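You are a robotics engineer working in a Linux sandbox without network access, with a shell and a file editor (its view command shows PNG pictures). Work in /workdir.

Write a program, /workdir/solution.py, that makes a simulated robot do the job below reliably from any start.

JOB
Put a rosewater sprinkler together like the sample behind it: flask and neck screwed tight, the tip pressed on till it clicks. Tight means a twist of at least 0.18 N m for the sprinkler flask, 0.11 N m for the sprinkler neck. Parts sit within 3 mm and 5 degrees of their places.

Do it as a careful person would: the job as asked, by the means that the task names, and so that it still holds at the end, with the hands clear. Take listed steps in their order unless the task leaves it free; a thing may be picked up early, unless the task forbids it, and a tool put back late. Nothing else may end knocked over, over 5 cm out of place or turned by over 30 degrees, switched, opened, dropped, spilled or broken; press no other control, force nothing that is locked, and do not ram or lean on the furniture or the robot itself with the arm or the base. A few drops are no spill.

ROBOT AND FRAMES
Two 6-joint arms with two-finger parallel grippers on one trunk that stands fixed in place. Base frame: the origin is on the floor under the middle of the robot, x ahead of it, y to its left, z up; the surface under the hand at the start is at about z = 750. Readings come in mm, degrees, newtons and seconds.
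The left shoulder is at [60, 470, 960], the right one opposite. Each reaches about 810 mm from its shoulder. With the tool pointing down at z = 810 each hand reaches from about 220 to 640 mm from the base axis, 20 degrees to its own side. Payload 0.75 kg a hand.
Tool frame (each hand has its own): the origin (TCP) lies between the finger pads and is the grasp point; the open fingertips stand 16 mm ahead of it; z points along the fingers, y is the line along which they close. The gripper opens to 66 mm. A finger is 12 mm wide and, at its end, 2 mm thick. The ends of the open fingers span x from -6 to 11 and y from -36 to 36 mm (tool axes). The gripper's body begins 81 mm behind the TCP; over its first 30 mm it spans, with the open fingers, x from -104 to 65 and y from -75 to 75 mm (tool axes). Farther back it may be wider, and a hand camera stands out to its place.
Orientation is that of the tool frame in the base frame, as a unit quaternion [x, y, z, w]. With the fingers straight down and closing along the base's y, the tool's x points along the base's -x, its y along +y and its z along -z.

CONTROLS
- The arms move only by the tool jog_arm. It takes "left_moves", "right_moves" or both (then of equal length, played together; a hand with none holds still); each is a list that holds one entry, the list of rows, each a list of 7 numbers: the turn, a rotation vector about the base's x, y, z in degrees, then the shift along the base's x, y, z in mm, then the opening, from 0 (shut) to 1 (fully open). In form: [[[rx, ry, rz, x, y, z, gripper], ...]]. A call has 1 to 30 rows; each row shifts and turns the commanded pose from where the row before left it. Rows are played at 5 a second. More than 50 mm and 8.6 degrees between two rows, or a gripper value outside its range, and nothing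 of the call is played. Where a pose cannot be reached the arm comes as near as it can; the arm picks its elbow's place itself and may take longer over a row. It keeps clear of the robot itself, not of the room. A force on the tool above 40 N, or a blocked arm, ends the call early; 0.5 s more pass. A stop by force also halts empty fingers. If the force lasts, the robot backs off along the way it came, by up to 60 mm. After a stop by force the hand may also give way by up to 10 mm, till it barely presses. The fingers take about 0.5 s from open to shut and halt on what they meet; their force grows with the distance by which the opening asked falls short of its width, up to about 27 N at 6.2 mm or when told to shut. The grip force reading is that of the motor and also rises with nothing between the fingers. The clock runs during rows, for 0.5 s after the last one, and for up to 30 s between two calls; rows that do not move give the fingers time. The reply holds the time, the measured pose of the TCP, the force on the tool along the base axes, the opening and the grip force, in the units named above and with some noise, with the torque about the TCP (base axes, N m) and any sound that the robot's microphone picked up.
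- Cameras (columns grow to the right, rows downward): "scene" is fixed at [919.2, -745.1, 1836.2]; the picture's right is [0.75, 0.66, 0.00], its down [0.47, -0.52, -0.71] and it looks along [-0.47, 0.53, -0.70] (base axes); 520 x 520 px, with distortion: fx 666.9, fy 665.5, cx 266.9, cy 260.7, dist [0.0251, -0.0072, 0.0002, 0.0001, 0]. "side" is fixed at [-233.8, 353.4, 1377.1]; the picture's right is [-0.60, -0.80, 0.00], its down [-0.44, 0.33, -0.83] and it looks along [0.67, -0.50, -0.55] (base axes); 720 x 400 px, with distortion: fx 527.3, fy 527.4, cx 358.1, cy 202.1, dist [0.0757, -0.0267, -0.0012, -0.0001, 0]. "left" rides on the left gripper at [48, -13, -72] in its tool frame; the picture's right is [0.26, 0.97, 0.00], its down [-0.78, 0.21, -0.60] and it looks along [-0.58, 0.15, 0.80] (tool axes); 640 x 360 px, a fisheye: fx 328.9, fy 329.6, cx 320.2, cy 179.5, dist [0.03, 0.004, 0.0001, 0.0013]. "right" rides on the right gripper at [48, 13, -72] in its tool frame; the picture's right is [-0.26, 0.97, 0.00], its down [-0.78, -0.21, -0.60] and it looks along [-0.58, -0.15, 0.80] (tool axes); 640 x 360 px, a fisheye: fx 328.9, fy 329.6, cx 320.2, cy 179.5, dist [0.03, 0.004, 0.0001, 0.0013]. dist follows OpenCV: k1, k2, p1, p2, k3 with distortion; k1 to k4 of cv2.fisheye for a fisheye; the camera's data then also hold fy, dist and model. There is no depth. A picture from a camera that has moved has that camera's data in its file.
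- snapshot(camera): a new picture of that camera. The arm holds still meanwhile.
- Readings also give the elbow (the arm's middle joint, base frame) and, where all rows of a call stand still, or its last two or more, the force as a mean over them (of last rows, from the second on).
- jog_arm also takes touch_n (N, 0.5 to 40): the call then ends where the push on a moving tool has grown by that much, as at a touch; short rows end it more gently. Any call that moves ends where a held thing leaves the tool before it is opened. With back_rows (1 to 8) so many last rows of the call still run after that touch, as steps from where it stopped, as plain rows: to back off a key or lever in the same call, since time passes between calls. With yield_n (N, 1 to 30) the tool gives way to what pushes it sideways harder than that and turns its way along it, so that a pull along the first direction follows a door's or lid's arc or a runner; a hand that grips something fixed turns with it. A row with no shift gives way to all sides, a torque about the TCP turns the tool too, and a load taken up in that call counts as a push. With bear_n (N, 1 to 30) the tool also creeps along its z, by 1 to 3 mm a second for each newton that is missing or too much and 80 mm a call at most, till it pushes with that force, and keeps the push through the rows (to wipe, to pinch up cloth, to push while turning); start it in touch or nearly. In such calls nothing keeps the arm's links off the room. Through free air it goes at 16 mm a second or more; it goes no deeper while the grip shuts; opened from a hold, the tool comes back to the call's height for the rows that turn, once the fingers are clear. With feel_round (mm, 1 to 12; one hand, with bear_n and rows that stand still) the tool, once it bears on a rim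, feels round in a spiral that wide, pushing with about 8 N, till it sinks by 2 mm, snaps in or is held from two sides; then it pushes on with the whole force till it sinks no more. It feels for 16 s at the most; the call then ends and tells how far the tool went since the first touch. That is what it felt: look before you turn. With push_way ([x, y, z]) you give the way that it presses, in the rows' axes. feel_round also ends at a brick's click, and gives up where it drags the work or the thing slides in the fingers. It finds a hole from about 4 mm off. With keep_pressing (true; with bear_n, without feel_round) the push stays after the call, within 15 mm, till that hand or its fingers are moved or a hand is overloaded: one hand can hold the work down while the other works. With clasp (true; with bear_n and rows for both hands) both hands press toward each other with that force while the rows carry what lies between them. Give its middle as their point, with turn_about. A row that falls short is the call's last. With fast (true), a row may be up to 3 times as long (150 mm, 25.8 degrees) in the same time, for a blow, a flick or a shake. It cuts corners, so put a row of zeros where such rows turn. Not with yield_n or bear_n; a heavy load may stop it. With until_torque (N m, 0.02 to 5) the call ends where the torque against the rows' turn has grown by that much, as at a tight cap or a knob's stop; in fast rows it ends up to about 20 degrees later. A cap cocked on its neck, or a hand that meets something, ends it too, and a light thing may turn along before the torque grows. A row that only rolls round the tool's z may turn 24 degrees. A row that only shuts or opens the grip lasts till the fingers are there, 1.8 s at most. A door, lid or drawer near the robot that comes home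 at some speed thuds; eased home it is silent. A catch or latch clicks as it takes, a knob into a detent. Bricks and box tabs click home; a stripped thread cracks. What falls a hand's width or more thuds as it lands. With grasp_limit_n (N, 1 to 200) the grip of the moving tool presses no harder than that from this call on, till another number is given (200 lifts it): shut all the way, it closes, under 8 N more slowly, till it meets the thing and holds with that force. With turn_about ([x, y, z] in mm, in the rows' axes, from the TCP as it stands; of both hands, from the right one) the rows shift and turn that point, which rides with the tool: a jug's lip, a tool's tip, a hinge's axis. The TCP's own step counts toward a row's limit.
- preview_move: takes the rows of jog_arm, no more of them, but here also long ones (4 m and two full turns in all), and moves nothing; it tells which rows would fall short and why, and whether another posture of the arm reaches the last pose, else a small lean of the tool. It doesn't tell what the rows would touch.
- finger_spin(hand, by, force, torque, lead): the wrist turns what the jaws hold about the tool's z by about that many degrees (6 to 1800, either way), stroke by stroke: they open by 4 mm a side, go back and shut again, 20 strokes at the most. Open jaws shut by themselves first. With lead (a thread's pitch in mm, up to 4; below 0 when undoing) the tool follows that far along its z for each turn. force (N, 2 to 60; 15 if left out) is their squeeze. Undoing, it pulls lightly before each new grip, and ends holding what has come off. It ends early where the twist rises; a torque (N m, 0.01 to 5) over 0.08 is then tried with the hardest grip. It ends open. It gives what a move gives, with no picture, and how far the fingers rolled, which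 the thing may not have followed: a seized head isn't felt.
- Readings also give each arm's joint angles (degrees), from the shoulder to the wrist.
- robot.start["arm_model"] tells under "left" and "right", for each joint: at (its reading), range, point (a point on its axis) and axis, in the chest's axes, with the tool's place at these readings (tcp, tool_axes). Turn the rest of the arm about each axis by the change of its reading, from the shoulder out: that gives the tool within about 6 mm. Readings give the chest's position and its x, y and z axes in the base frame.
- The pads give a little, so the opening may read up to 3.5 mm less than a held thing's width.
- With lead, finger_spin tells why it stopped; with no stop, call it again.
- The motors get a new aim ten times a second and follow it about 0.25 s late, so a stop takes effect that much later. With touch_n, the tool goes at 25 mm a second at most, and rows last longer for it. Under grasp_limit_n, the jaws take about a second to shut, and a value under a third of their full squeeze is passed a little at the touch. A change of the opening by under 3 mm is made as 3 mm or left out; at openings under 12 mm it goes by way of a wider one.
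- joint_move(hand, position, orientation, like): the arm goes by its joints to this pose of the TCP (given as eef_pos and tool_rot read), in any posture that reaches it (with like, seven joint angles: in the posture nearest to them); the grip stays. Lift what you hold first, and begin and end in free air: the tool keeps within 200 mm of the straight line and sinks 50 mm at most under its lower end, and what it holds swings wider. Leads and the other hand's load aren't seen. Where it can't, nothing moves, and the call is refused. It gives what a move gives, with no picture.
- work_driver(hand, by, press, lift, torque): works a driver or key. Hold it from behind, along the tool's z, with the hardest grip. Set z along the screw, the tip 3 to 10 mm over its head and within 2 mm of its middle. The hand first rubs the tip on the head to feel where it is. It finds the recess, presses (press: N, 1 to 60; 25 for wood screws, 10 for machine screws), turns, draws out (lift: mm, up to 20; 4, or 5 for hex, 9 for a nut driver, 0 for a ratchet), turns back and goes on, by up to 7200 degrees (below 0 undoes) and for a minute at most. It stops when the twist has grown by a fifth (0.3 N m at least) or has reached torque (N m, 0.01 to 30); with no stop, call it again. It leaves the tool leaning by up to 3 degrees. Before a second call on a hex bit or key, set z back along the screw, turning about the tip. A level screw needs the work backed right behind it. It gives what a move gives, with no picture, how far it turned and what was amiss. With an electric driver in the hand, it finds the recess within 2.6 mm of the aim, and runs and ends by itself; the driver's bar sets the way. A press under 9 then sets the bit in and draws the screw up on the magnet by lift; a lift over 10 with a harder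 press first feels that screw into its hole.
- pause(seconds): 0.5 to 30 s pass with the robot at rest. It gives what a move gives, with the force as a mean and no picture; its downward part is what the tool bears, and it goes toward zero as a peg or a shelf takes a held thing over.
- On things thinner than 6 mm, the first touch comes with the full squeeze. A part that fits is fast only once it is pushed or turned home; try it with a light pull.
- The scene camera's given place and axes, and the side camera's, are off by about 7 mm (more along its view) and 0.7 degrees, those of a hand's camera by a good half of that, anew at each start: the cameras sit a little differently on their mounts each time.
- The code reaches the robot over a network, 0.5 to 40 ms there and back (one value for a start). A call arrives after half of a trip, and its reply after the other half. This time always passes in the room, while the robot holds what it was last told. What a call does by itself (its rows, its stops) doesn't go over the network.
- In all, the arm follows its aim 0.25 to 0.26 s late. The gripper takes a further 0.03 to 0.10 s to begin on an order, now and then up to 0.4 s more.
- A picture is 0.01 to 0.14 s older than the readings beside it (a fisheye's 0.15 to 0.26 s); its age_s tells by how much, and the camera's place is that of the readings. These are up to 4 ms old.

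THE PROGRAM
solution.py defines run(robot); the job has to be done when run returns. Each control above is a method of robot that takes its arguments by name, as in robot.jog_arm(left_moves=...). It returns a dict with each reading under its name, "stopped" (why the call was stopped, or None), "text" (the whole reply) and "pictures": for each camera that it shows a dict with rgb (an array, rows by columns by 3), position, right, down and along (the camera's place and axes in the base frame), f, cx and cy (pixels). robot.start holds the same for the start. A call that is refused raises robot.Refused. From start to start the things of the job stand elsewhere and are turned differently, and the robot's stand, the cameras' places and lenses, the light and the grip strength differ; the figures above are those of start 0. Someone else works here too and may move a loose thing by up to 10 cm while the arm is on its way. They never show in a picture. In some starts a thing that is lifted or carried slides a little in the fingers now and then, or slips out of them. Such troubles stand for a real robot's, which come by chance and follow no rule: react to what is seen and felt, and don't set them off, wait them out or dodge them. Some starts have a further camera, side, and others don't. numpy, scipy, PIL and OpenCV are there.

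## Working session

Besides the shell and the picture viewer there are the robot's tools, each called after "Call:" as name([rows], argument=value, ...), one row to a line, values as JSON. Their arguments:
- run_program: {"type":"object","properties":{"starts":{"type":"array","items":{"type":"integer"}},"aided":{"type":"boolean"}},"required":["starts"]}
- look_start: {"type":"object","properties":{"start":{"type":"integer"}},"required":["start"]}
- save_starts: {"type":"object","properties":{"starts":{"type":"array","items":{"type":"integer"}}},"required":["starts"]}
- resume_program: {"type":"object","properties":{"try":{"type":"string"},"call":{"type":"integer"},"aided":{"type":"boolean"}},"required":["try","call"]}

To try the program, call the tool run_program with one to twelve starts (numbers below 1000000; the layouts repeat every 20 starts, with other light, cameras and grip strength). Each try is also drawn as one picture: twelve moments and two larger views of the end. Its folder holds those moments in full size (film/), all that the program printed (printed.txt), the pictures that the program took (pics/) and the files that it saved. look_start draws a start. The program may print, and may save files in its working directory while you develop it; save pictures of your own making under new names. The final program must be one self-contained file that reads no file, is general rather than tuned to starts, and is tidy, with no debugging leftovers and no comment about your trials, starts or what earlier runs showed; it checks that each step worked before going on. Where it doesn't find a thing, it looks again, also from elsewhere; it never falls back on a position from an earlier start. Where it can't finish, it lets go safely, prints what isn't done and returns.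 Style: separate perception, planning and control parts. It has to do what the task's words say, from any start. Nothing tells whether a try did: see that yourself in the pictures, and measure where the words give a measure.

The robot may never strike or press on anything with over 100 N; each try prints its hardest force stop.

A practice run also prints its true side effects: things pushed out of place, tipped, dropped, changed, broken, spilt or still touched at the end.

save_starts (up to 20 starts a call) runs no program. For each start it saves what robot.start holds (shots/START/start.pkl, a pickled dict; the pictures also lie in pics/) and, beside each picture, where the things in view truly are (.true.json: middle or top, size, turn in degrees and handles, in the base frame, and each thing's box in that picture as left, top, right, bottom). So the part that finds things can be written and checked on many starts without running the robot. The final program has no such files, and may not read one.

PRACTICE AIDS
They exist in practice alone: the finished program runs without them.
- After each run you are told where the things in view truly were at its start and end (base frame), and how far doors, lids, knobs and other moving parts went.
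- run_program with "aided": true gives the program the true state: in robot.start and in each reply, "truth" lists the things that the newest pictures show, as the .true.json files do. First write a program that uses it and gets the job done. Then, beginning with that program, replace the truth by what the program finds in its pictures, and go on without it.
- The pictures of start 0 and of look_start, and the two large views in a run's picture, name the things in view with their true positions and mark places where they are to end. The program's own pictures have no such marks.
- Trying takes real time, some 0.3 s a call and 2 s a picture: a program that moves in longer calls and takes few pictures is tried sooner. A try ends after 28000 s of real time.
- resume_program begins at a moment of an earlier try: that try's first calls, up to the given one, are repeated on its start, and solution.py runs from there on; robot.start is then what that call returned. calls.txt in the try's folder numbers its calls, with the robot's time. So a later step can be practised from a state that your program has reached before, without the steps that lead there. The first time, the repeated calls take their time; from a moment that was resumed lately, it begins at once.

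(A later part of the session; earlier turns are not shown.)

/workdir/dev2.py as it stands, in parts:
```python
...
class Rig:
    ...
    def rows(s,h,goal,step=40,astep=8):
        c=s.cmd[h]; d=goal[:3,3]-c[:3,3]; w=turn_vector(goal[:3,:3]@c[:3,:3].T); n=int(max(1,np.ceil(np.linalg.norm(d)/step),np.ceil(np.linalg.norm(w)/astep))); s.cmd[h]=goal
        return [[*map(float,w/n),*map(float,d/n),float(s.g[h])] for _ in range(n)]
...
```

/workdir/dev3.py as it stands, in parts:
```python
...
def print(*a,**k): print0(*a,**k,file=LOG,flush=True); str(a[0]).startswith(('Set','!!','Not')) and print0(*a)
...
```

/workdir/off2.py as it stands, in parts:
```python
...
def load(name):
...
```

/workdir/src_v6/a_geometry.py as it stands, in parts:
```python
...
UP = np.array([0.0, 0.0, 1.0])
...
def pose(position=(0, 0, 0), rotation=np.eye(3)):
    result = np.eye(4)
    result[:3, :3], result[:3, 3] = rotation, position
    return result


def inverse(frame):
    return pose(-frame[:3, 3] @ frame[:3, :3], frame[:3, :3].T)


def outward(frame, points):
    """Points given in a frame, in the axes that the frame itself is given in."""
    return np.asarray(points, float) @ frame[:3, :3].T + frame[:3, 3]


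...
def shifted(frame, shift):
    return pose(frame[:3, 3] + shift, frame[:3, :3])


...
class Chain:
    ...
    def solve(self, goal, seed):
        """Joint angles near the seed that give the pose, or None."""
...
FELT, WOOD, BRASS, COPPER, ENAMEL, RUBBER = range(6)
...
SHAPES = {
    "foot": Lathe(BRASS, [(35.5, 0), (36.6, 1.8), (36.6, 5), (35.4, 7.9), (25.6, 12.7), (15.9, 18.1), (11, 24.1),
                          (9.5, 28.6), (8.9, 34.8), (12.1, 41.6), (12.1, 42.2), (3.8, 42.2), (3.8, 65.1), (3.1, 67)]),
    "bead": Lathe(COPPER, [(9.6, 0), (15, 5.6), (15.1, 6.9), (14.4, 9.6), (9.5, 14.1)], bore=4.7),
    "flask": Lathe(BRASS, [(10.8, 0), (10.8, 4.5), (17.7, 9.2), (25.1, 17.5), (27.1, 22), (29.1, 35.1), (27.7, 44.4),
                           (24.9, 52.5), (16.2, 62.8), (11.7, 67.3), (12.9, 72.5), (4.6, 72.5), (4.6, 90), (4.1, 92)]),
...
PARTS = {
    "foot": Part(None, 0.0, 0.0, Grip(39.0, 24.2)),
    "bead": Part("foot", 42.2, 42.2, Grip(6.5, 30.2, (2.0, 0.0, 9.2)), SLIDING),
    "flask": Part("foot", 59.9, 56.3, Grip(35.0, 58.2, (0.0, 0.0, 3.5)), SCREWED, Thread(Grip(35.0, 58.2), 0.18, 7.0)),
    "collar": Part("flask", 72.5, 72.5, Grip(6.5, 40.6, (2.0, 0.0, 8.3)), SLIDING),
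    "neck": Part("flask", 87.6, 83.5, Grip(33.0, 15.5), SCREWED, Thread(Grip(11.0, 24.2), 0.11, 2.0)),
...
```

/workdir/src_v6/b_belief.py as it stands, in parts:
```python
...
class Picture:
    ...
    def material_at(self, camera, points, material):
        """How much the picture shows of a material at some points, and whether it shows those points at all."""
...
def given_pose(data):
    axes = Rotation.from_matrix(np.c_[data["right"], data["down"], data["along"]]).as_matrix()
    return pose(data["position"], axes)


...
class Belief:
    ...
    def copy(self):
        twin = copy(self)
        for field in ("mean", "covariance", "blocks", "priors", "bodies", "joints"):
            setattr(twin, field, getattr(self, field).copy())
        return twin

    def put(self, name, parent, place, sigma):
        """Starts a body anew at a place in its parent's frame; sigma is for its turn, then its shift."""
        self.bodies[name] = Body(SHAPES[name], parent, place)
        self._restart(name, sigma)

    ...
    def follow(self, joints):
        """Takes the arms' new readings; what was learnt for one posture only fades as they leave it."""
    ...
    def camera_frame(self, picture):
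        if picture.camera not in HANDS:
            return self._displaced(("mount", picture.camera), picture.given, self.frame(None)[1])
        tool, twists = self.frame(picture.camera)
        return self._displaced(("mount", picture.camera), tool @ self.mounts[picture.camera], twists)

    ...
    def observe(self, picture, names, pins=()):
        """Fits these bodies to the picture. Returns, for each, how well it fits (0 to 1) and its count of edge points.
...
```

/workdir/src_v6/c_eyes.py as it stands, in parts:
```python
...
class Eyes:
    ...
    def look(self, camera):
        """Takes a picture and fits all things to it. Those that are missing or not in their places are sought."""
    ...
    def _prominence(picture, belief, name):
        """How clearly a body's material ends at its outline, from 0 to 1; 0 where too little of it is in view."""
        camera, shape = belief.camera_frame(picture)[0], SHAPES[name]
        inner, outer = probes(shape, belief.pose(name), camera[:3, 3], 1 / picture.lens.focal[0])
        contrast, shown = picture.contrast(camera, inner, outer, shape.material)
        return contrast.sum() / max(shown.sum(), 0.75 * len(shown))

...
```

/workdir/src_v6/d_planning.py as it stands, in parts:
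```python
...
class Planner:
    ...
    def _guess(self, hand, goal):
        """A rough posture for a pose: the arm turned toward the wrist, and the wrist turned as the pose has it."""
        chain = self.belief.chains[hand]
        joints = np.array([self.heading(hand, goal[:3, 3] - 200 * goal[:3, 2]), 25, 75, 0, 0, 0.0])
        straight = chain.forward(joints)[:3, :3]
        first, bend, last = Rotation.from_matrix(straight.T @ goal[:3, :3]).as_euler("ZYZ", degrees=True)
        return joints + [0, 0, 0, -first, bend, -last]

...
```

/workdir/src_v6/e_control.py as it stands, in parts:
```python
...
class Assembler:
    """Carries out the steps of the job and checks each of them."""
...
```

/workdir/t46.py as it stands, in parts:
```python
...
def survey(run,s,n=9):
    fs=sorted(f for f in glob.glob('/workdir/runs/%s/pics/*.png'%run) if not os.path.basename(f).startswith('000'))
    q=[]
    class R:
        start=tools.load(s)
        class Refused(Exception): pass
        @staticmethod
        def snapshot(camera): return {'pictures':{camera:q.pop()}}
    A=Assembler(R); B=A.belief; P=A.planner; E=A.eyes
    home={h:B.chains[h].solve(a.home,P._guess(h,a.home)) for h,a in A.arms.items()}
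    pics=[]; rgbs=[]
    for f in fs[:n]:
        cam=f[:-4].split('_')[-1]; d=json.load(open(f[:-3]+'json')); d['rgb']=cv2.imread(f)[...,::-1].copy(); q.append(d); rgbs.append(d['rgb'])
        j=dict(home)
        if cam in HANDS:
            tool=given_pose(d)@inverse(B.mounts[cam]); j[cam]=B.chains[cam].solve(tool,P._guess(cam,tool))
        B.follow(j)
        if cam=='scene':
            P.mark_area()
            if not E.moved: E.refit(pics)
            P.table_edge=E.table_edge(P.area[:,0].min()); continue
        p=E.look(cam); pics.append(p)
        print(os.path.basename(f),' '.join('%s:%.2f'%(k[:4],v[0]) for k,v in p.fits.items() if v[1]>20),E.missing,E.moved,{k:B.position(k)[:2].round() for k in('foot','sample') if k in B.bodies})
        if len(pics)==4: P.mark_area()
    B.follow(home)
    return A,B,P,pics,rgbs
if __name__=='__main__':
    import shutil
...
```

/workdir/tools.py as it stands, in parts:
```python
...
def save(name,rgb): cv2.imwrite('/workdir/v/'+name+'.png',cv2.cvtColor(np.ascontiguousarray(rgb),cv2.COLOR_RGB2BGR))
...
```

View /workdir/v/a.png

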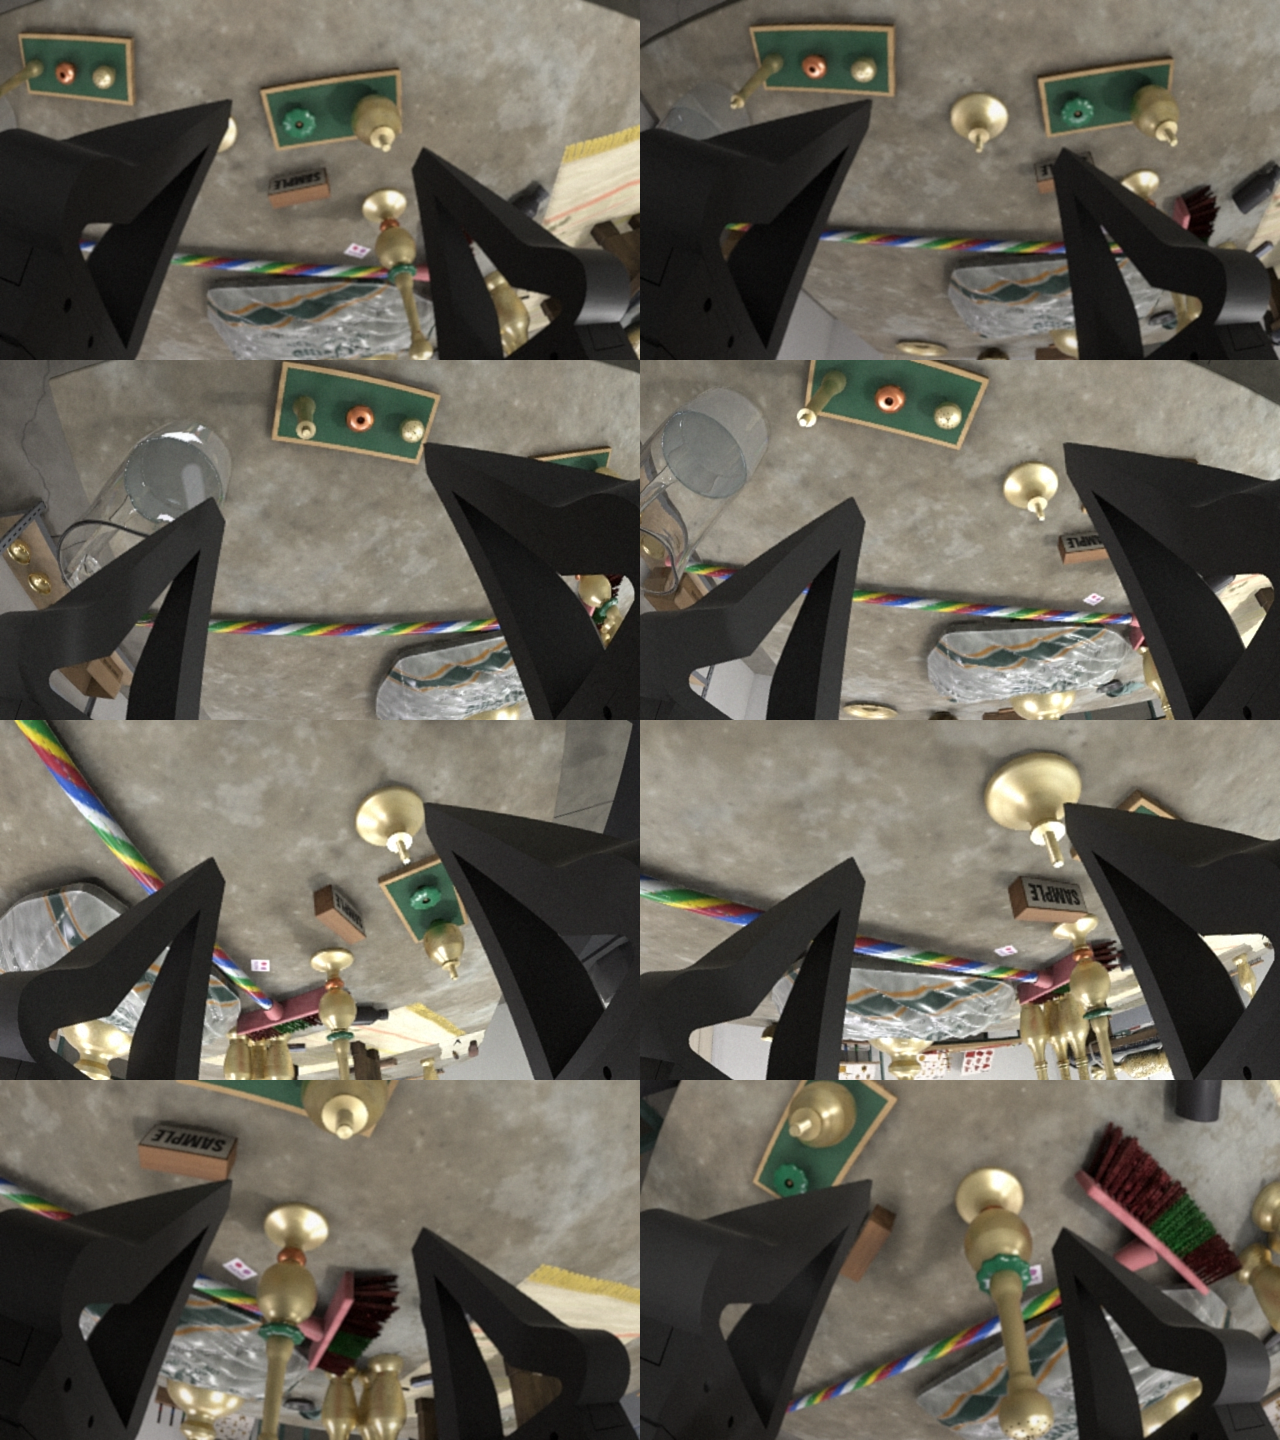

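```bash
cd /workdir && cat src/a_geometry.py | sed -n 150,407p
```

```text
            frames.append(frame)
        return np.array(frames)

    def forward(self, joints):
        return self.links(joints)[-1] @ self.tool

    def forward_twists(self, joints):
        frames = self.links(joints)
        axes = np.einsum("nij,nj->ni", frames[:, :3, :3], self.axes) * DEG
        points = np.einsum("nij,nj->ni", frames[:, :3, :3], self.points) + frames[:, :3, 3]
        return frames[-1] @ self.tool, np.vstack([axes.T, np.cross(points, axes).T])

    def forward_rates(self, joints):
        """The tool's pose, and its turn and the shift of its point for a degree of each joint."""
        tool, twists = self.forward_twists(joints)
        return tool, np.vstack([twists[:3] / DEG, twists[3:] + np.cross(twists[:3].T, tool[:3, 3]).T])

    def solve(self, goal, seed):
        """Joint angles near the seed that give the pose, or None."""
        joints = np.array(seed, float)
        for _ in range(40):
            tool, rates = self.forward_rates(joints)
            error = difference(goal, tool)
            if np.abs(error).max() < 1e-3:
                return joints
            step = np.linalg.solve(rates.T @ rates + 1e-4 * np.eye(6), rates.T @ error)
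            joints += step * min(1.0, 20 / np.abs(step).max())
        return None

    def refine(self, joints, read):
        """The joint angles that agree best with the rounded readings of both the joints and the tool's pose."""
        tool, rates = self.forward_rates(joints)
        weights = np.array([0.5, 0.5, 0.5, 0.4, 0.4, 0.4])
        return joints + np.linalg.solve(np.eye(6) + rates.T * weights @ rates, rates.T * weights @ difference(read, tool))


# ======================================================================== shapes

FELT, WOOD, BRASS, COPPER, ENAMEL, RUBBER = range(6)
LIMB, CREASE = 0, 1


def circle(radius, step, start=0.0):
    """Outward directions and tangents about a step apart on a level circle, from a start in radians."""
    count = max(8, int(2 * np.pi * radius / step))
    angles = start + (np.arange(count) + 0.5) / count * 2 * np.pi
    cos, sin, zero = np.cos(angles), np.sin(angles), np.zeros(count)
    return np.c_[cos, sin, zero], np.c_[-sin, cos, zero]


class Edges:
    """Sampled edges: points, tangents, directions out of the material, kind, material, weight."""

    def __init__(self):
        self.pieces = []

    def add(self, points, tangents, normals, kind, material, weight=1.0):
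        count = len(points)
        self.pieces.append((points, np.broadcast_to(tangents, (count, 3)), np.broadcast_to(normals, (count, 3)),
                            np.broadcast_to(kind, count), np.full(count, material), np.full(count, weight)))

    def arrays(self):
        return [np.concatenate(column) for column in zip(*self.pieces)]


class Lathe:
    """A solid of revolution; its profile (radius, height) runs from the bottom to the top.

    A bore is the radius of a hole right through it, a socket that of a hole in its bottom alone.
    """

    def __init__(self, material, profile, bore=None, socket=None):
        self.material, self.bore, self.socket = material, bore, socket
        self.profile = np.array(profile, float)
        self.radius, self.height = self.profile.max(0)
        heights = np.linspace(0, self.height, int(self.height / 9) + 2)
        self.skin = np.vstack([circle(r, 12)[0] * r + z * UP for z in heights for r in [self.radius_at(z)]])
        self.rings = np.array([circle(16.0, 2 * np.pi)[0] * r + z * UP for r, z in self.profile])
        self.heart = circle(1.0, 1.0)[0] * self.radius / 2 + self.profile[self.profile[:, 0].argmax(), 1] * UP

    def radius_at(self, height):
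        return float(np.interp(height, self.profile[:, 1], self.profile[:, 0]))

    def edges(self, eye, step):
        corners = np.vstack([[0, 0], self.profile, [0, self.height]])
        spans = np.diff(corners, axis=0)
        lengths = np.linalg.norm(spans, axis=1)
        faces = np.c_[spans[:, 1], -spans[:, 0]] / lengths[:, None]
        toward = np.arctan2(eye[1], eye[0])
        swing = faces[:, 0] * (np.hypot(eye[0], eye[1]) + 1e-6)
        level = faces[:, 1] * (eye[2] - corners[:-1, 1]) - faces[:, 0] * corners[:-1, 0]
        edges = Edges()
        for i in np.flatnonzero(np.abs(level) < np.abs(swing)):
            count = max(1, round(lengths[i] / step))
            along = corners[i] + ((np.arange(count) + 0.5) / count)[:, None] * spans[i]
            for side in (1, -1):
                angle = toward + side * np.arccos(-level[i] / swing[i])
                plane = np.array([[np.cos(angle), np.sin(angle), 0], UP])
                edges.add(along @ plane, spans[i] @ plane / lengths[i], faces[i] @ plane, LIMB, self.material)
        for i in range(1, len(corners) - 1):
            bend = np.arctan2(spans[i - 1, 0] * spans[i, 1] - spans[i - 1, 1] * spans[i, 0], spans[i - 1] @ spans[i])
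            if bend <= 0:
                continue
            radial, tangent = circle(corners[i, 0], step, toward)
            facing = radial[:, 0] * np.cos(toward) + radial[:, 1] * np.sin(toward)
            below, above = (swing[j] * facing + level[j] > 0 for j in (i - 1, i))
            crease = below & above
            keep = (below != above) | (crease & (bend > 1.0))
            normal = np.where(crease[:, None], [1.0, 0.0], faces[i - 1] + faces[i])
            edges.add((corners[i, 0] * radial + corners[i, 1] * UP)[keep], tangent[keep],
                      (normal[:, :1] * radial + normal[:, 1:] * UP)[keep], crease[keep].astype(int), self.material)
        for hole, height, facing in ((self.bore, self.height, eye[2] > self.height), (self.socket, 0.0, eye[2] < 0)):
            if hole and facing:
                radial, tangent = circle(hole, step, toward)
                edges.add(hole * radial + height * UP, tangent, -radial, CREASE, self.material)
        return edges.arrays()

    def hides(self, eye, points, grow):
        """Which of the points lie behind this solid, grown by so much, as seen from the eye."""
        rays = eye - points
        reach = np.linalg.norm(rays, axis=1, keepdims=True)
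        rays = rays / reach
        rising = np.diff(self.profile[:, 1]) > 0.05
        (r0, z0), (r1, z1) = self.profile[:-1][rising].T, self.profile[1:][rising].T
        dz = np.where(np.abs(rays[:, 2:]) < 1e-6, 1e-6, rays[:, 2:])
        enter, leave = (z0 + 0.02 - points[:, 2:]) / dz, (z1 - 0.02 - points[:, 2:]) / dz
        near, far = np.maximum(np.minimum(enter, leave), 0.6), np.minimum(np.maximum(enter, leave), reach)
        slope = (r1 - r0) / (z1 - z0)
        radius, growth = r0 + grow + slope * (points[:, 2:] - z0), slope * dz
        a = (rays[:, :2] ** 2).sum(1, keepdims=True) - growth ** 2
        b = (points[:, :2] * rays[:, :2]).sum(1, keepdims=True) - radius * growth
        c = (points[:, :2] ** 2).sum(1, keepdims=True) - radius ** 2
        deepest = np.clip(-b / np.maximum(a, 1e-9), near, far)
        inside = np.min([a * t * t + 2 * b * t + c for t in (near, far, deepest)], axis=0) < 0
        return ((near < far) & inside).any(1)


class Board:
    """A wooden tray lined with felt; pegs maps each part to its place along the tray and its height."""
    material, height, rim, felt_z = FELT, 10.5, 5.64, 11.4

    def __init__(self, length, pegs):
        self.half, self.pegs = np.array([length / 2, 44.9]), pegs
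        self.radius = np.linalg.norm(self.half)
        self.corners = np.array([[1, -1], [1, 1], [-1, 1], [-1, -1.0]]) * self.half
        self.skin = np.array([[along, 0, 29.0] for along, _ in pegs.values()])
        self.heart = np.array([turn(UP * angle) @ [28, 0, self.felt_z] for angle in range(0, 360, 45)])

    def edges(self, eye, step):
        corners = np.array([[1, -1], [1, 1], [-1, 1], [-1, -1], [1, -1.0]])
        edges = Edges()
        for a, b in zip(corners[:-1], corners[1:]):
            normal = (a + b) / 2
            facing = eye[:2] @ normal > self.half @ np.abs(normal)
            lines = [(self.half - self.rim, self.felt_z, LIMB, FELT, 1.0),
                     (self.half, self.height, CREASE if facing else LIMB, WOOD, 1.0)]
            if facing:
                lines.append((self.half, 0.0, LIMB, WOOD, 0.3))
            for half, height, kind, material, weight in lines:
                count = max(3, int(np.linalg.norm((b - a) * half) / step / 2))
                along = (np.arange(count) + 0.5) / count * 0.94 + 0.03
                edges.add(np.c_[(a + along[:, None] * (b - a)) * half, np.full(count, height)],
                          np.r_[(b - a) / 2, 0], np.r_[normal, 0], kind, material, weight)
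        return edges.arrays()

    def hides(self, eye, points, grow):
        rays = eye - points
        rays = np.where(np.abs(rays) < 1e-9, 1e-9, rays)
        low = (np.r_[0.3 - self.half, 0] - points) / rays
        high = (np.r_[self.half - 0.3, self.height - 0.3] - points) / rays
        return np.maximum(np.minimum(low, high).max(1), 0) < np.minimum(np.maximum(low, high).min(1), 1)


class Fingers:
    """The edges of both fingers that their hand's camera sees against the room."""
    CORNERS = np.array([[-1.14, 0.02, 15.38], [8.65, 0.56, 16.86], [-22.86, 6.09, -45.0], [15.82, 17.56, -20.0]])
    LINES = ((0, 1, 0.15, 0.85), (0, 2, 0.04, 1.0), (1, 3, 0.04, 1.0))
    SMALLEST_GAP = 33.0

    def __init__(self, gap):
        self.gap = gap

    def edges(self, eye, step):
        edges = Edges()
        for side in (1, -1):
            corners = (self.CORNERS + [0, self.gap / 2, 0]) * [1, side, 1]
            for a, b, first, last in self.LINES:
                span = corners[b] - corners[a]
                along = np.linspace(first, last, max(2, int(np.linalg.norm(span) / step / 1.5)))
                normal = unit(np.cross(span, corners[a] - eye))
                normal *= np.sign(normal @ (corners[a] - corners.mean(0)))
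                edges.add(corners[a] + along[:, None] * span, unit(span), normal, LIMB, RUBBER)
        return edges.arrays()

    def hides(self, eye, points):
        rays, hidden = unit(points - eye), np.zeros(len(points), bool)
        for side in (1, -1):
            corners = (self.CORNERS + [0, self.gap / 2, 0]) * [1, side, 1]
            behind = np.maximum(points[:, 1] * side, eye[1] * side) > self.gap / 2
            for a, b, _, _ in self.LINES:
                normal = unit(np.cross(corners[b] - corners[a], corners[a] - eye))
                behind &= rays @ normal * np.sign(normal @ (corners[a] - corners.mean(0))) < 0.012
            hidden |= behind
        return hidden


SHAPES = {
    "foot": Lathe(BRASS, [(35.5, 0), (36.6, 1.8), (36.6, 5), (35.4, 7.9), (25.6, 12.7), (15.9, 18.1), (11, 24.1),
                          (9.5, 28.6), (8.9, 34.8), (12.1, 41.6), (12.1, 42.2), (3.8, 42.2), (3.8, 65.1), (3.1, 67)]),
    "bead": Lathe(COPPER, [(9.6, 0), (15, 5.6), (15.1, 6.9), (14.4, 9.6), (9.5, 14.1)], bore=4.7),
    "flask": Lathe(BRASS, [(10.8, 0), (10.8, 4.5), (17.7, 9.2), (25.1, 17.5), (27.1, 22), (29.1, 35.1), (27.7, 44.4),
                           (24.9, 52.5), (16.2, 62.8), (11.7, 67.3), (12.9, 72.5), (4.6, 72.5), (4.6, 90), (4.1, 92)]),
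    "collar": Lathe(ENAMEL, [(11.1, 0), (19.1, 3.3), (20.3, 5.7), (20.1, 7.9), (11.4, 11)], bore=5.7),
    "neck": Lathe(BRASS, [(11.2, 0), (12.1, 5.9), (10.8, 14.1), (7.8, 21.6), (7.4, 40.1), (5.9, 82.5), (8, 87),
                          (8, 90), (4, 90), (4, 97.6), (3.1, 99.1)]),
    "tip": Lathe(BRASS, [(8.1, 0), (8.1, 4.2), (13, 11.2), (14.1, 16.7), (12.9, 22.6), (7.9, 26.8), (3.3, 28)], socket=4.1),
    "small board": Board(170.0, {"collar": (-45, 20), "flask": (45, 12)}),
    "long board": Board(180.0, {"neck": (-60, 12), "bead": (0, 20), "tip": (60, 12)}),
}
BOARDS = ("small board", "long board")
TIP_HOLES = np.vstack([circle(radius, 0.6)[0] * radius + height * UP
                       for radius, height in ((10.8, 24.4), (7.1, 27.0), (2.15, 28.0), (0.0, 28.0))])

# A grip is a height over a part's bottom, the part's width there, and where between the fingers (tool axes) that height is to lie.
# A part has room to slide where it lies deep in the fingers; the tip lies less deep, as pressing drives it inward.
Grip = namedtuple("Grip", "height width seat", defaults=((0.0, 0.0, 9.5),))
# For a screwed part: the grip to turn it, the twist to reach (N m), and the push (N) that keeps the foot from turning along.
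Thread = namedtuple("Thread", "grip twist push")
# How much too high, and how far askew, a part may rest when it has been put on.
Play = namedtuple("Play", "height lean")
SLIDING, SCREWED, PRESSED = Play(5.0, 20.0), Play(1.5, 4.0), Play(1.5, 6.5)
# What a part goes onto, the height of its bottom over that of its base when merely put on and when home, the grip to carry it.
Part = namedtuple("Part", "base loose home carry play thread", defaults=(None, None))
PARTS = {
    "foot": Part(None, 0.0, 0.0, Grip(39.0, 24.2)),
    "bead": Part("foot", 42.2, 42.2, Grip(6.5, 30.2, (2.0, 0.0, 9.2)), SLIDING),
    "flask": Part("foot", 59.9, 56.3, Grip(35.0, 58.2, (0.0, 0.0, 3.5)), SCREWED, Thread(Grip(35.0, 58.2), 0.18, 7.0)),
    "collar": Part("flask", 72.5, 72.5, Grip(6.5, 40.6, (2.0, 0.0, 8.3)), SLIDING),
    "neck": Part("flask", 87.6, 83.5, Grip(33.0, 15.5), SCREWED, Thread(Grip(11.0, 24.2), 0.11, 2.0)),
    "tip": Part("neck", 96.5, 90.0, Grip(16.7, 28.2, (2.0, 0.0, 10.0)), PRESSED),
}


def whole_sprinkler():
    """The shape of all parts put together."""
    bottoms, profile = {None: 0.0}, []
    for name, part in PARTS.items():
        bottoms[name] = bottoms[part.base] + part.home
        own = SHAPES[name].profile + [0, bottoms[name]]
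        profile = [point for point in profile if point[1] <= own[0, 1] + 0.01 and point[0] > 5] + list(own)
    return Lathe(BRASS, profile)


SHAPES["sample"] = whole_sprinkler()


class Setback(Exception):
    """A step did not work out; it may be tried again after a new look at things."""
```

```bash
cd /workdir && cat src/b_belief.py; ls runs | wc -l; ls runs/*/log.pkl | wc -l
```

```text
# ======================================================================== perception: pictures

class Picture:
    """A picture with its colours sorted into materials, and with the robot's own parts masked."""

    def __init__(self, camera, data, joints, gaps):
        self.camera, self.joints, self.gaps, self.fits = camera, joints, gaps, {}
        self.lens = Lens(data)
        self.given = given_pose(data)
        rgb = data["rgb"].astype(np.float32)
        lab = cv2.cvtColor(cv2.GaussianBlur(rgb / 255, (0, 0), 0.7), cv2.COLOR_RGB2Lab)
        self.materials = self._materials(rgb)
        self.colour = np.dstack([lab * np.float32([0.6, 1, 1]), 20 * ramp(self.materials[ENAMEL], 0.35, 1)])
        self.masked = self._robot_mask(rgb)
        self.specks = self._specks(rgb)

    @staticmethod
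    def _specks(rgb):
        """How much darker than its near surroundings each pixel is."""
        light = cv2.GaussianBlur(rgb.mean(2), (0, 0), 0.6)
        around = cv2.morphologyEx(light, cv2.MORPH_CLOSE, cv2.getStructuringElement(cv2.MORPH_ELLIPSE, (7, 7)))
        return (around - light) / (around + 20)

    @staticmethod
    def _materials(rgb):
        smooth = np.log(cv2.GaussianBlur(rgb, (0, 0), 0.8) + 12)
        red, yellow = smooth[..., 0] - smooth[..., 1], smooth[..., 1] - smooth[..., 2]
        light = rgb.mean(2)
        grey = (light > 60) & (rgb.max(2) < 245) & (np.abs(red - 0.03) < 0.1) & (np.abs(yellow - 0.1) < 0.11)
        if grey.sum() < 100:
            grey = np.ones_like(grey)
        red, yellow, level = red - np.median(red[grey]), yellow - np.median(yellow[grey]), np.median(light[grey])
        glare = ramp(smooth[..., :2].mean(2), np.log(min(1.45 * level, 225) + 12), np.log(min(1.8 * level, 250) + 13))
        lit = ramp(light, 25, 45)
        felt = ramp(-red, 0.12, 0.3)
        wood = ramp(red, 0.04, 0.13) * ramp(yellow, 0.03, 0.1) * lit
        brass = np.maximum(ramp(yellow, 0.06, 0.18) * ramp(red, -0.35, -0.15) * ramp(red, 0.22, 0.12) * lit, glare)
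        copper = np.maximum(ramp(red, 0.12, 0.3), 0.7 * glare)
        enamel = cv2.morphologyEx(ramp(-red, 0.38, 0.68), cv2.MORPH_CLOSE, cv2.getStructuringElement(cv2.MORPH_ELLIPSE, (7, 7)))
        rubber = ramp(light, 0.7 * level, 0.4 * level) * (1 - felt)
        return np.float32([felt, wood, brass, copper, np.maximum(enamel, 0.35 * felt), rubber])

    @staticmethod
    def _robot_mask(rgb):
        smooth = cv2.GaussianBlur(rgb, (0, 0), 1.5)
        light = smooth.mean(2)
        dark = (light < 0.42 * np.percentile(light, 75)) & (smooth[..., 1] - smooth[..., 0] < 9)
        dark = cv2.morphologyEx(dark.astype(np.uint8), cv2.MORPH_OPEN, np.ones((5, 5)))
        _, labels, stats, _ = cv2.connectedComponentsWithStats(dark)
        large = stats[:, cv2.CC_STAT_AREA] > 1500
        large[0] = False
        return cv2.dilate(large[labels].astype(np.uint8), np.ones((9, 9))) > 0

    def without(self, camera, bodies):
        """The same picture with some solids of revolution, given as shapes and poses, masked as well."""
        twin, mask = copy(self), np.zeros(self.masked.shape, np.uint8)
        for shape, frame in bodies:
            rings = inward(camera, outward(frame, shape.rings))
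            for pair in zip(rings, rings[1:]):
                if np.min(pair, axis=(0, 1))[2] > 5:
                    cv2.fillConvexPoly(mask, cv2.convexHull(np.int32(self.lens.project(np.vstack(pair)).round())), 1)
        twin.masked = self.masked | (cv2.dilate(mask, np.ones((5, 5))) > 0)
        return twin

    def unmasked(self):
        twin = copy(self)
        twin.masked = np.zeros_like(self.masked)
        return twin

    @staticmethod
    def sample(image, pixels):
        pixels = pixels.astype(np.float32)
        return cv2.remap(image, pixels[..., 0], pixels[..., 1], cv2.INTER_LINEAR, borderMode=cv2.BORDER_REPLICATE)

    def material_at(self, camera, points, material):
        """How much the picture shows of a material at some points, and whether it shows those points at all."""
        local = inward(camera, points)
        pixels = self.lens.project(local)
        shown = (local[..., 2] > 5) & self.lens.covers(pixels)
        columns, rows = np.moveaxis(np.round(pixels).astype(int) * shown[..., None], -1, 0)
        shown &= ~self.masked[rows, columns]
        return self.materials[material, rows, columns] * shown, shown

    def contrast(self, camera, inner, outer, material):
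        """How much more of a material shows at the inner points than at the outer ones, and which pairs show."""
        (inside, shown), (outside, also_shown) = (self.material_at(camera, points, material) for points in (inner, outer))
        return (inside - outside) * (shown & also_shown), shown & also_shown

    def match(self, outline, spread):
        """For each outline point: how far along its normal the fitting edge lies, and how clear that edge is."""
        reach = np.ceil(3 * spread.max() + 2.5)
        steps = np.arange(-reach, reach + 0.1, 0.5)
        normals = outline["normal"]
        pixels = outline["pixel"][:, None] + steps[:, None] * normals[:, None]
        sideways = np.c_[normals[:, 1], -normals[:, 0]][:, None]
        colour = sum(self.sample(self.colour, pixels + k * sideways) for k in (-1, 0, 1)) / 3
        rows = np.arange(len(normals))
        material = np.array([self.sample(layer, pixels) for layer in self.materials])[outline["material"], rows]
        slope = np.linalg.norm(colour[:, 2:] - colour[:, :-2], axis=2)[:, 2:-2]
        middle, steps = slope[:, 1:-1], steps[4:-4]
        crease = (outline["kind"] == CREASE)[:, None]
        gate = np.where(crease, 0.5 * (0.05 + material[:, :-8]), 0.05 + material[:, :-8] * (1 - 0.7 * material[:, 8:]))
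        quality = ((middle >= slope[:, :-2]) & (middle > slope[:, 2:])) * middle / (middle + 5) * gate
        score = quality * np.exp(-steps ** 2 / (2 * spread[:, None] ** 2)) * (np.abs(steps) < 3 * spread[:, None])
        best = score.argmax(1)
        before, peak, after = (slope[rows, best + k] for k in range(3))
        fraction = 0.25 * (before - after) / np.minimum(before - 2 * peak + after, -1e-6)
        found = score[rows, best] > 0
        return (steps[best] + fraction) * found, quality[rows, best] * found


def given_pose(data):
    axes = Rotation.from_matrix(np.c_[data["right"], data["down"], data["along"]]).as_matrix()
    return pose(data["position"], axes)


def read_pose(reading, hand):
    return pose(reading[hand + "_eef_pos"], Rotation.from_quat(reading[hand + "_tool_rot"]).as_matrix())


# ======================================================================== perception: where things are

# A thing with its nominal place in the frame of its parent: the room (None), a hand or another body.
Body = namedtuple("Body", "shape parent place")


class Belief:
    """One Gaussian over the arms' joint errors, the cameras' mounts and the poses of all bodies.

    Each has a block of six numbers. Pictures update them all at once, by fitting outlines to edges.
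    """
    JOINT_ERROR = np.array([1.5, 1.5, 1.5, 2.5, 2.5, 3.0])
    JOINT_DRIFT = np.array([0.06, 0.08, 0.08, 0.15, 0.15, 0.15])
    DRIFT_LENGTH = 15.0
    HAND_MOUNT = np.array([0.45, 0.45, 0.45, 2.5, 2.5, 5.0])
    FIXED_MOUNT = np.array([0.6, 0.6, 0.6, 6.0, 6.0, 12.0])
    EDGE_NOISE = 1.5
    SPREADS = (9.0, 6.0, 4.0, 2.8, 2.0, 1.4, 1.1)

    def __init__(self, start):
        self.mean, self.covariance = np.zeros(0), np.zeros((0, 0))
        self.blocks, self.priors, self.bodies = {}, {}, {}
        self.chains = {hand: Chain(start, hand) for hand in HANDS}
        self.mounts = {hand: inverse(read_pose(start, hand)) @ given_pose(start["pictures"][hand]) for hand in HANDS}
        self.joints = {hand: self.chains[hand].zero for hand in HANDS}
        self.cameras = tuple(start["pictures"])
        for hand in HANDS:
            self._restart(("error", hand), self.JOINT_ERROR)
            self._restart(("drift", hand), self.JOINT_DRIFT)
        for camera in self.cameras:
            self._restart(("mount", camera), self.HAND_MOUNT if camera in HANDS else self.FIXED_MOUNT)

    # ---------------------------------------------------------------- bookkeeping

    def _restart(self, key, sigma):
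        if key not in self.blocks:
            self.blocks[key] = slice(len(self.mean), len(self.mean) + 6)
            self.mean, self.covariance = np.pad(self.mean, (0, 6)), np.pad(self.covariance, (0, 6))
        block = self.blocks[key]
        self.priors[key] = np.square(sigma)
        self.mean[block] = self.covariance[block] = self.covariance[:, block] = 0
        self.covariance[block, block] = np.diag(self.priors[key])

    def copy(self):
        twin = copy(self)
        for field in ("mean", "covariance", "blocks", "priors", "bodies", "joints"):
            setattr(twin, field, getattr(self, field).copy())
        return twin

    def put(self, name, parent, place, sigma):
        """Starts a body anew at a place in its parent's frame; sigma is for its turn, then its shift."""
        self.bodies[name] = Body(SHAPES[name], parent, place)
        self._restart(name, sigma)

    def swivel(self, name, pivot, rotation):
        """Turns a body about one of its points, in its own axes."""
        block = self.blocks[name]
        moved = pose(self.mean[block][3:], turn(self.mean[block][:3])) @ pose(pivot - rotation @ pivot, rotation)
        self.mean[block] = np.r_[turn_vector(moved[:3, :3]), moved[:3, 3]]

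    def loosen(self, key, sigma):
        block = self.blocks[key]
        self.covariance[block, block] += np.diag(np.square(sigma))

    def forget_certainty(self):
        """Keeps the estimates but returns to the first uncertainty, so that pictures can be used once more."""
        self.covariance = np.diag(np.concatenate([self.priors[key] for key in self.blocks]))

    def hand_over(self, name, parent, sigma):
        """Ties a body, where it stands, to another parent, and adds to its uncertainty."""
        body, block = self.bodies[name], self.blocks[name]
        frame, twists = self.frame(name)
        parent_frame, parent_twists = self.frame(parent)
        change = np.eye(len(self.mean))
        change[block] = np.linalg.solve(self._own_twists(frame, frame), twists - parent_twists)
        self.covariance = change @ self.covariance @ change.T
        self.bodies[name] = body._replace(parent=parent, place=inverse(parent_frame) @ frame)
        self.mean[block] = 0
        self.loosen(name, sigma)

    def follow(self, joints):
        """Takes the arms' new readings; what was learnt for one posture only fades as they leave it."""
        for hand in HANDS:
            keep = self._kept_drift(hand, joints[hand])
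            block = self.blocks["drift", hand]
            self.mean[block] *= keep
            self.covariance[block] *= keep
            self.covariance[:, block] *= keep
            self.loosen(("drift", hand), self.JOINT_DRIFT * np.sqrt(1 - keep ** 2))
            self.joints[hand] = joints[hand]

    def _kept_drift(self, hand, joints):
        way = np.linalg.norm((joints - self.joints[hand]) * [1, 1, 1, 1, 1, 0.1])
        return np.exp(-way / self.DRIFT_LENGTH)

    def held(self, hand):
        """The body that is in a hand, or None."""
        return next((name for name, body in self.bodies.items() if body.parent == hand), None)

    def carrier(self, name):
        """The hand that a body goes with, or None."""
        while name in self.bodies:
            name = self.bodies[name].parent
        return name

    def stack(self, name):
        """A body and all that sit on it."""
        return [name, *(upper for other, body in self.bodies.items() if body.parent == name for upper in self.stack(other))]

    def strays(self):
        """The parts that lie about, neither on their pegs nor on the work nor in a hand."""
        return [name for name, body in self.bodies.items() if name in PARTS and PARTS[name].base and body.parent is None]

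    def ground(self, points):
        """The height of the table, or of a board's felt, under some points."""
        over = [(np.abs(inward(self.pose(name), points)[..., :2]) < SHAPES[name].half).all(-1) for name in BOARDS]
        return TABLE_Z + Board.felt_z * np.any(over, axis=0)

    def joint_error(self, hand, joints):
        """True less read joint angles, near these readings."""
        drift = self.mean[self.blocks["drift", hand]] * self._kept_drift(hand, joints)
        return self.mean[self.blocks["error", hand]] + drift

    # ---------------------------------------------------------------- frames

    @staticmethod
    def _own_twists(frame, nominal):
        axes = frame[:3, :3] * DEG
        return np.block([[axes, np.zeros((3, 3))], [np.cross(frame[:3, 3], axes.T).T, nominal[:3, :3]]])

    def _displaced(self, key, nominal, twists):
        block = self.blocks[key]
        frame = nominal @ pose(self.mean[block][3:], turn(self.mean[block][:3]))
        twists = twists.copy()
        twists[:, block] += self._own_twists(frame, nominal)
        return frame, twists

    def frame(self, name):
        """The pose of a body or a tool, and how each number of the estimate moves it."""
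        twists = np.zeros((6, len(self.mean)))
        if name is None:
            return np.eye(4), twists
        if name in HANDS:
            joints = self.joints[name]
            tool, by_joint = self.chains[name].forward_twists(joints + self.joint_error(name, joints))
            twists[:, self.blocks["error", name]] = twists[:, self.blocks["drift", name]] = by_joint
            return tool, twists
        body = self.bodies[name]
        parent, twists = self.frame(body.parent)
        return self._displaced(name, parent @ body.place, twists)

    def camera_frame(self, picture):
        if picture.camera not in HANDS:
            return self._displaced(("mount", picture.camera), picture.given, self.frame(None)[1])
        tool, twists = self.frame(picture.camera)
        return self._displaced(("mount", picture.camera), tool @ self.mounts[picture.camera], twists)

    def pose(self, name):
        return self.frame(name)[0]

    def position(self, name):
        return self.pose(name)[:3, 3]

    def relative(self, name, other):
        return inverse(self.pose(other)) @ self.pose(name)

    def doubt(self, name, other, point):
        """Covariance of the gap between two frames at a point of the room."""
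        twists = self.frame(name)[1] - self.frame(other)[1]
        rates = twists[3:] + np.cross(twists[:3].T, point).T
        return rates @ self.covariance @ rates.T

    # ---------------------------------------------------------------- fitting

    def outline(self, picture, names, spacing=3.5):
        """The visible edge points of these bodies, with the rate at which the estimate moves each across its edge."""
        camera, camera_twists = self.camera_frame(picture)
        lens, eye = picture.lens, camera[:3, 3]
        frames = {name: self.frame(name) for name in self.bodies}
        seen = [(name, self.bodies[name].shape, *frames[name]) for name in names]
        fingers = None
        if picture.camera in HANDS:
            fingers, (tool, tool_twists) = Fingers(picture.gaps[picture.camera]), self.frame(picture.camera)
            if fingers.gap > Fingers.SMALLEST_GAP:
                seen.append(("fingers", fingers, tool, tool_twists))
        pieces = []
        for name, shape, frame, twists in seen:
            step = spacing * np.linalg.norm(eye - frame[:3, 3]) / lens.focal[0]
            points, tangents, normals, kind, material, weight = shape.edges(inward(frame, eye), step)
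            points = outward(frame, points)
            local = inward(camera, points)
            pixels = lens.project(local)
            keep = (local[:, 2] > 5) & lens.covers(pixels)
            if name != "fingers":
                keep &= ~behind_trunk(eye, points)
                if self.bodies[name].parent != picture.camera:
                    keep[keep] = ~picture.masked[pixels[keep, 1].astype(int), pixels[keep, 0].astype(int)]
                if fingers:
                    keep &= ~fingers.hides(inward(tool, eye), inward(tool, points))
            for other, body in self.bodies.items():
                keep[keep] = ~self._hidden(body.shape, frames[other][0], eye, points[keep], -0.25 if other == name else 1.0)
            rates = np.stack([(lens.project(local[keep] + 1e-2 * axis) - pixels[keep]) / 1e-2 for axis in camera[:3, :3]], -1)
            along = unit(np.einsum("nij,nj->ni", rates, tangents[keep] @ frame[:3, :3].T))
            across = np.c_[-along[:, 1], along[:, 0]]
            gradient = np.einsum("ni,nij->nj", across, rates)
            side = np.where((gradient * (normals[keep] @ frame[:3, :3].T)).sum(1, keepdims=True) < 0, -1.0, 1.0)
            gradient *= side
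            pieces.append(dict(name=np.full(keep.sum(), name), pixel=pixels[keep], normal=across * side, kind=kind[keep],
                               material=material[keep], weight=weight[keep],
                               rate=np.c_[np.cross(points[keep], gradient), gradient] @ (twists - camera_twists)))
        return {key: np.concatenate([piece[key] for piece in pieces]) for key in pieces[0]} if pieces else None

    @staticmethod
    def _hidden(shape, frame, eye, points, grow):
        middle = outward(frame, [0, 0, shape.height / 2]) - eye
        size = np.hypot(shape.radius, shape.height / 2) + 2
        near = np.linalg.norm(np.cross(unit(points - eye), middle), axis=1) < size
        if near.any():
            near[near] = shape.hides(inward(frame, eye), inward(frame, points[near]), grow)
        return near

    def observe(self, picture, names, pins=()):
        """Fits these bodies to the picture. Returns, for each, how well it fits (0 to 1) and its count of edge points.

        Pins (body, point on it, pixel) tell roughly where a body shows; they only start the fit.
        """
        prior, information = self.mean.copy(), np.linalg.inv(self.covariance)
        for _ in range(3 if pins else 0):
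            rates, misses = self._pinned(picture, pins)
            self.mean += np.linalg.solve(information + rates.T @ rates / 4, rates.T @ misses / 4 + information @ (prior - self.mean))
        for widest in self.SPREADS:
            outline = self.outline(picture, names)
            if outline is None or len(outline["name"]) < 3:
                self.mean = prior
                return {name: (0.0, 0) for name in names}
            rates = outline["rate"]
            spread = np.clip(2 * np.sqrt(((rates @ self.covariance) * rates).sum(1)), self.SPREADS[-1], widest)
            misses, quality = picture.match(outline, spread)
            step = np.zeros_like(prior)
            for _ in range(5):
                left = misses - rates @ step
                weight = quality * outline["weight"] / (1 + (left / (0.6 * spread)) ** 2) / self.EDGE_NOISE ** 2
                total = information + rates.T @ (rates * weight[:, None])
                step = np.linalg.solve(total, rates.T @ (weight * misses) + information @ (prior - self.mean))
            self.mean += step
        self.covariance = np.linalg.inv((total + total.T) / 2)
        agreement = quality * (np.abs(misses - rates @ step) < 1.2)
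        limb = outline["kind"] == LIMB
        return {name: (float(agreement[mine].mean()) if mine.any() else 0.0, int(mine.sum()))
                for name in (*names, "fingers") for mine in [limb & (outline["name"] == name)]}

    def _pinned(self, picture, pins):
        camera, camera_twists = self.camera_frame(picture)
        rates, misses = [], []
        for name, point, pixel in pins:
            frame, twists = self.frame(name)
            point = outward(frame, point)
            local = inward(camera, point)
            shown = picture.lens.project(local)
            gradient = (picture.lens.project(local + 1e-2 * camera[:3, :3]) - shown).T / 1e-2
            rates.append(np.c_[np.cross(point, gradient), gradient] @ (twists - camera_twists))
            misses.append(pixel - shown)
        return np.vstack(rates), np.concatenate(misses)
174
137
```

Call:
save_starts(starts=[40,41,42,43,44,45,46,47,48,49,50,51,52,53,54,55,56,57,58])

```text
shots/40: start.pkl, pics/000_scene.true.json, pics/000_right.true.json, pics/000_left.true.json, pics/000_side.true.json
shots/41: start.pkl, pics/000_scene.true.json, pics/000_right.true.json, pics/000_left.true.json, pics/000_side.true.json
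shots/42: start.pkl, pics/000_scene.true.json, pics/000_right.true.json, pics/000_left.true.json, pics/000_side.true.json
shots/43: start.pkl, pics/000_scene.true.json, pics/000_right.true.json, pics/000_left.true.json, pics/000_side.true.json
shots/44: start.pkl, pics/000_scene.true.json, pics/000_right.true.json, pics/000_left.true.json, pics/000_side.true.json
shots/45: start.pkl, pics/000_scene.true.json, pics/000_right.true.json, pics/000_left.true.json, pics/000_side.true.json
shots/46: start.pkl, pics/000_scene.true.json, pics/000_right.true.json, pics/000_left.true.json, pics/000_side.true.json
shots/47: start.pkl, pics/000_scene.true.json, pics/000_right.true.json, pics/000_left.true.json, pics/000_side.true.json
shots/48: start.pkl, pics/000_scene.true.json, pics/000_right.true.json, pics/000_left.true.json, pics/000_side.true.json
shots/49: start.pkl, pics/000_scene.true.json, pics/000_right.true.json, pics/000_left.true.json, pics/000_side.true.json
shots/50: start.pkl, pics/000_scene.true.json, pics/000_right.true.json, pics/000_left.true.json, pics/000_side.true.json
shots/51: start.pkl, pics/000_scene.true.json, pics/000_right.true.json, pics/000_left.true.json, pics/000_side.true.json
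shots/52: start.pkl, pics/000_scene.true.json, pics/000_right.true.json, pics/000_left.true.json, pics/000_side.true.json
shots/53: start.pkl, pics/000_scene.true.json, pics/000_right.true.json, pics/000_left.true.json, pics/000_side.true.json
shots/54: start.pkl, pics/000_scene.true.json, pics/000_right.true.json, pics/000_left.true.json, pics/000_side.true.json
shots/55: start.pkl, pics/000_scene.true.json, pics/000_right.true.json, pics/000_left.true.json, pics/000_side.true.json
shots/56: start.pkl, pics/000_scene.true.json, pics/000_right.true.json, pics/000_left.true.json, pics/000_side.true.json
shots/57: start.pkl, pics/000_scene.true.json, pics/000_right.true.json, pics/000_left.true.json, pics/000_side.true.json
shots/58: start.pkl, pics/000_scene.true.json, pics/000_right.true.json, pics/000_left.true.json, pics/000_side.true.json
```

```bash
cd /workdir && cat > t47.py <<'EOF'
# cues that tell the sample from the foot, over the first pictures of many runs
from off2 import *
import tools,glob,json,os,re
def first_runs():
    seen={}
    for d in sorted(glob.glob('/workdir/runs/*_start*'),reverse=True):
        s=int(d.split('start')[1]); n=int(os.path.basename(d)[:3])
        if n<40 or not (os.path.exists(d+'/log.pkl') or os.path.exists('/workdir/shots/%d'%s)): continue
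        fs=sorted((f for f in glob.glob(d+'/pics/*.png') if not os.path.basename(f).startswith('000')),key=lambda f:int(os.path.basename(f).split('_')[0]))
        cams=[f[:-4].split('_')[-1] for f in fs[:4]]
        if cams==['left','left','right','right'] and (s not in seen or n==61): seen[s]=(d,fs)
    return seen
def replay(s,d,fs,n=8,each=None):
    q=[]
    class R:
        start=tools.load(s) if os.path.exists('/workdir/shots/%d'%s) else pickle.load(open(d+'/log.pkl','rb'))[0][2]
        class Refused(Exception): pass
        @staticmethod
        def snapshot(camera): return {'pictures':{camera:q.pop()}}
    A=Assembler(R); B=A.belief; P=A.planner; E=A.eyes
    home={h:B.chains[h].solve(a.home,P._guess(h,a.home)) for h,a in A.arms.items()}
    pics=[]
    for f in fs[:n]:
        cam=f[:-4].split('_')[-1]
        if cam=='scene': break
        dd=json.load(open(f[:-3]+'json')); dd['rgb']=cv2.imread(f)[...,::-1].copy(); q.append(dd)
        j=dict(home); tool=given_pose(dd)@inverse(B.mounts[cam]); j[cam]=B.chains[cam].solve(tool,P._guess(cam,tool)); B.follow(j)
        p=E.look(cam); p.rgb=dd['rgb']; pics.append(p)
        if each: each(A,p)
    return A,B,E,pics
if __name__=='__main__':
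  out=[]
  for s,(d,fs) in sorted(first_runs().items()):
    A,B,E,pics=replay(s,d,fs); rows=[]
    for k,p in enumerate(pics):
        T=B.copy(); T.follow(p.joints); T.observe(p,list(T.bodies)); cam=T.camera_frame(p)[0]
        for name in('foot','sample'):
            if name not in T.bodies: continue
            f=T.pose(name); U=T.copy(); U.bodies.pop('foot',None); U.bodies.pop('sample',None); V=U.copy()
            U.put('foot',None,f,(0.02,0.02,0.01,2,2,0.1)); ff,fc=U.observe(p,['foot'])['foot']; fp=E._prominence(p,U,'foot')
            V.put('sample',None,f,(0.02,0.02,0.01,2,2,0.1)); sf,sc=V.observe(p,['sample'])['sample']; sp=E._prominence(p,V,'sample')
            ring=outward(shifted(U.pose('foot'),PARTS['bead'].home*UP),SHAPES['bead'].heart*[1.5,1.5,1]); c2=U.camera_frame(p)[0]
            co,sh=p.material_at(c2,ring[None],COPPER); br=p.material_at(c2,ring[None],BRASS)[0]
            ring=outward(shifted(U.pose('foot'),PARTS['flask'].home*UP),SHAPES['flask'].heart*[1.5,1.5,1]); fb,fs_=p.material_at(c2,ring[None],BRASS)
            rows.append((s,k,name=='sample',ff,fc,fp,sf,sc,sp,(co>br+.1).mean(),sh.mean(),fb.sum()/max(fs_.sum(),1),fs_.mean()))
    out+=rows; print(s,len(rows),E.missing,flush=True); np.save('/workdir/cues.npy',np.array(out))
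EOF
export OMP_NUM_THREADS=1; timeout 570 python t47.py | tr '\n' ';'
```

```text
1 16 set();2 16 set();3 16 set();4 16 set();5 16 set();6 16 set();7 16 set();8 16 set();9 16 set();10 16 set();11 16 set();12 16 set();13 16 set();14 16 set();15 16 set();16 16 set();17 16 set();18 16 set();19 16 set();20 16 set();21 16 set();22 16 set();23 16 set();24 16 set();25 16 set();26 16 set();27 16 set();28 16 set();29 16 set();30 16 set();31 16 set();32 16 set();33 16 set();34 16 set();35 16 set();36 16 set();37 16 set();38 16 set();39 16 set();40 16 set();41 16 set();42 16 set();43 16 set();44 16 set();45 16 set();46 16 set();47 16 set();48 16 set();
```

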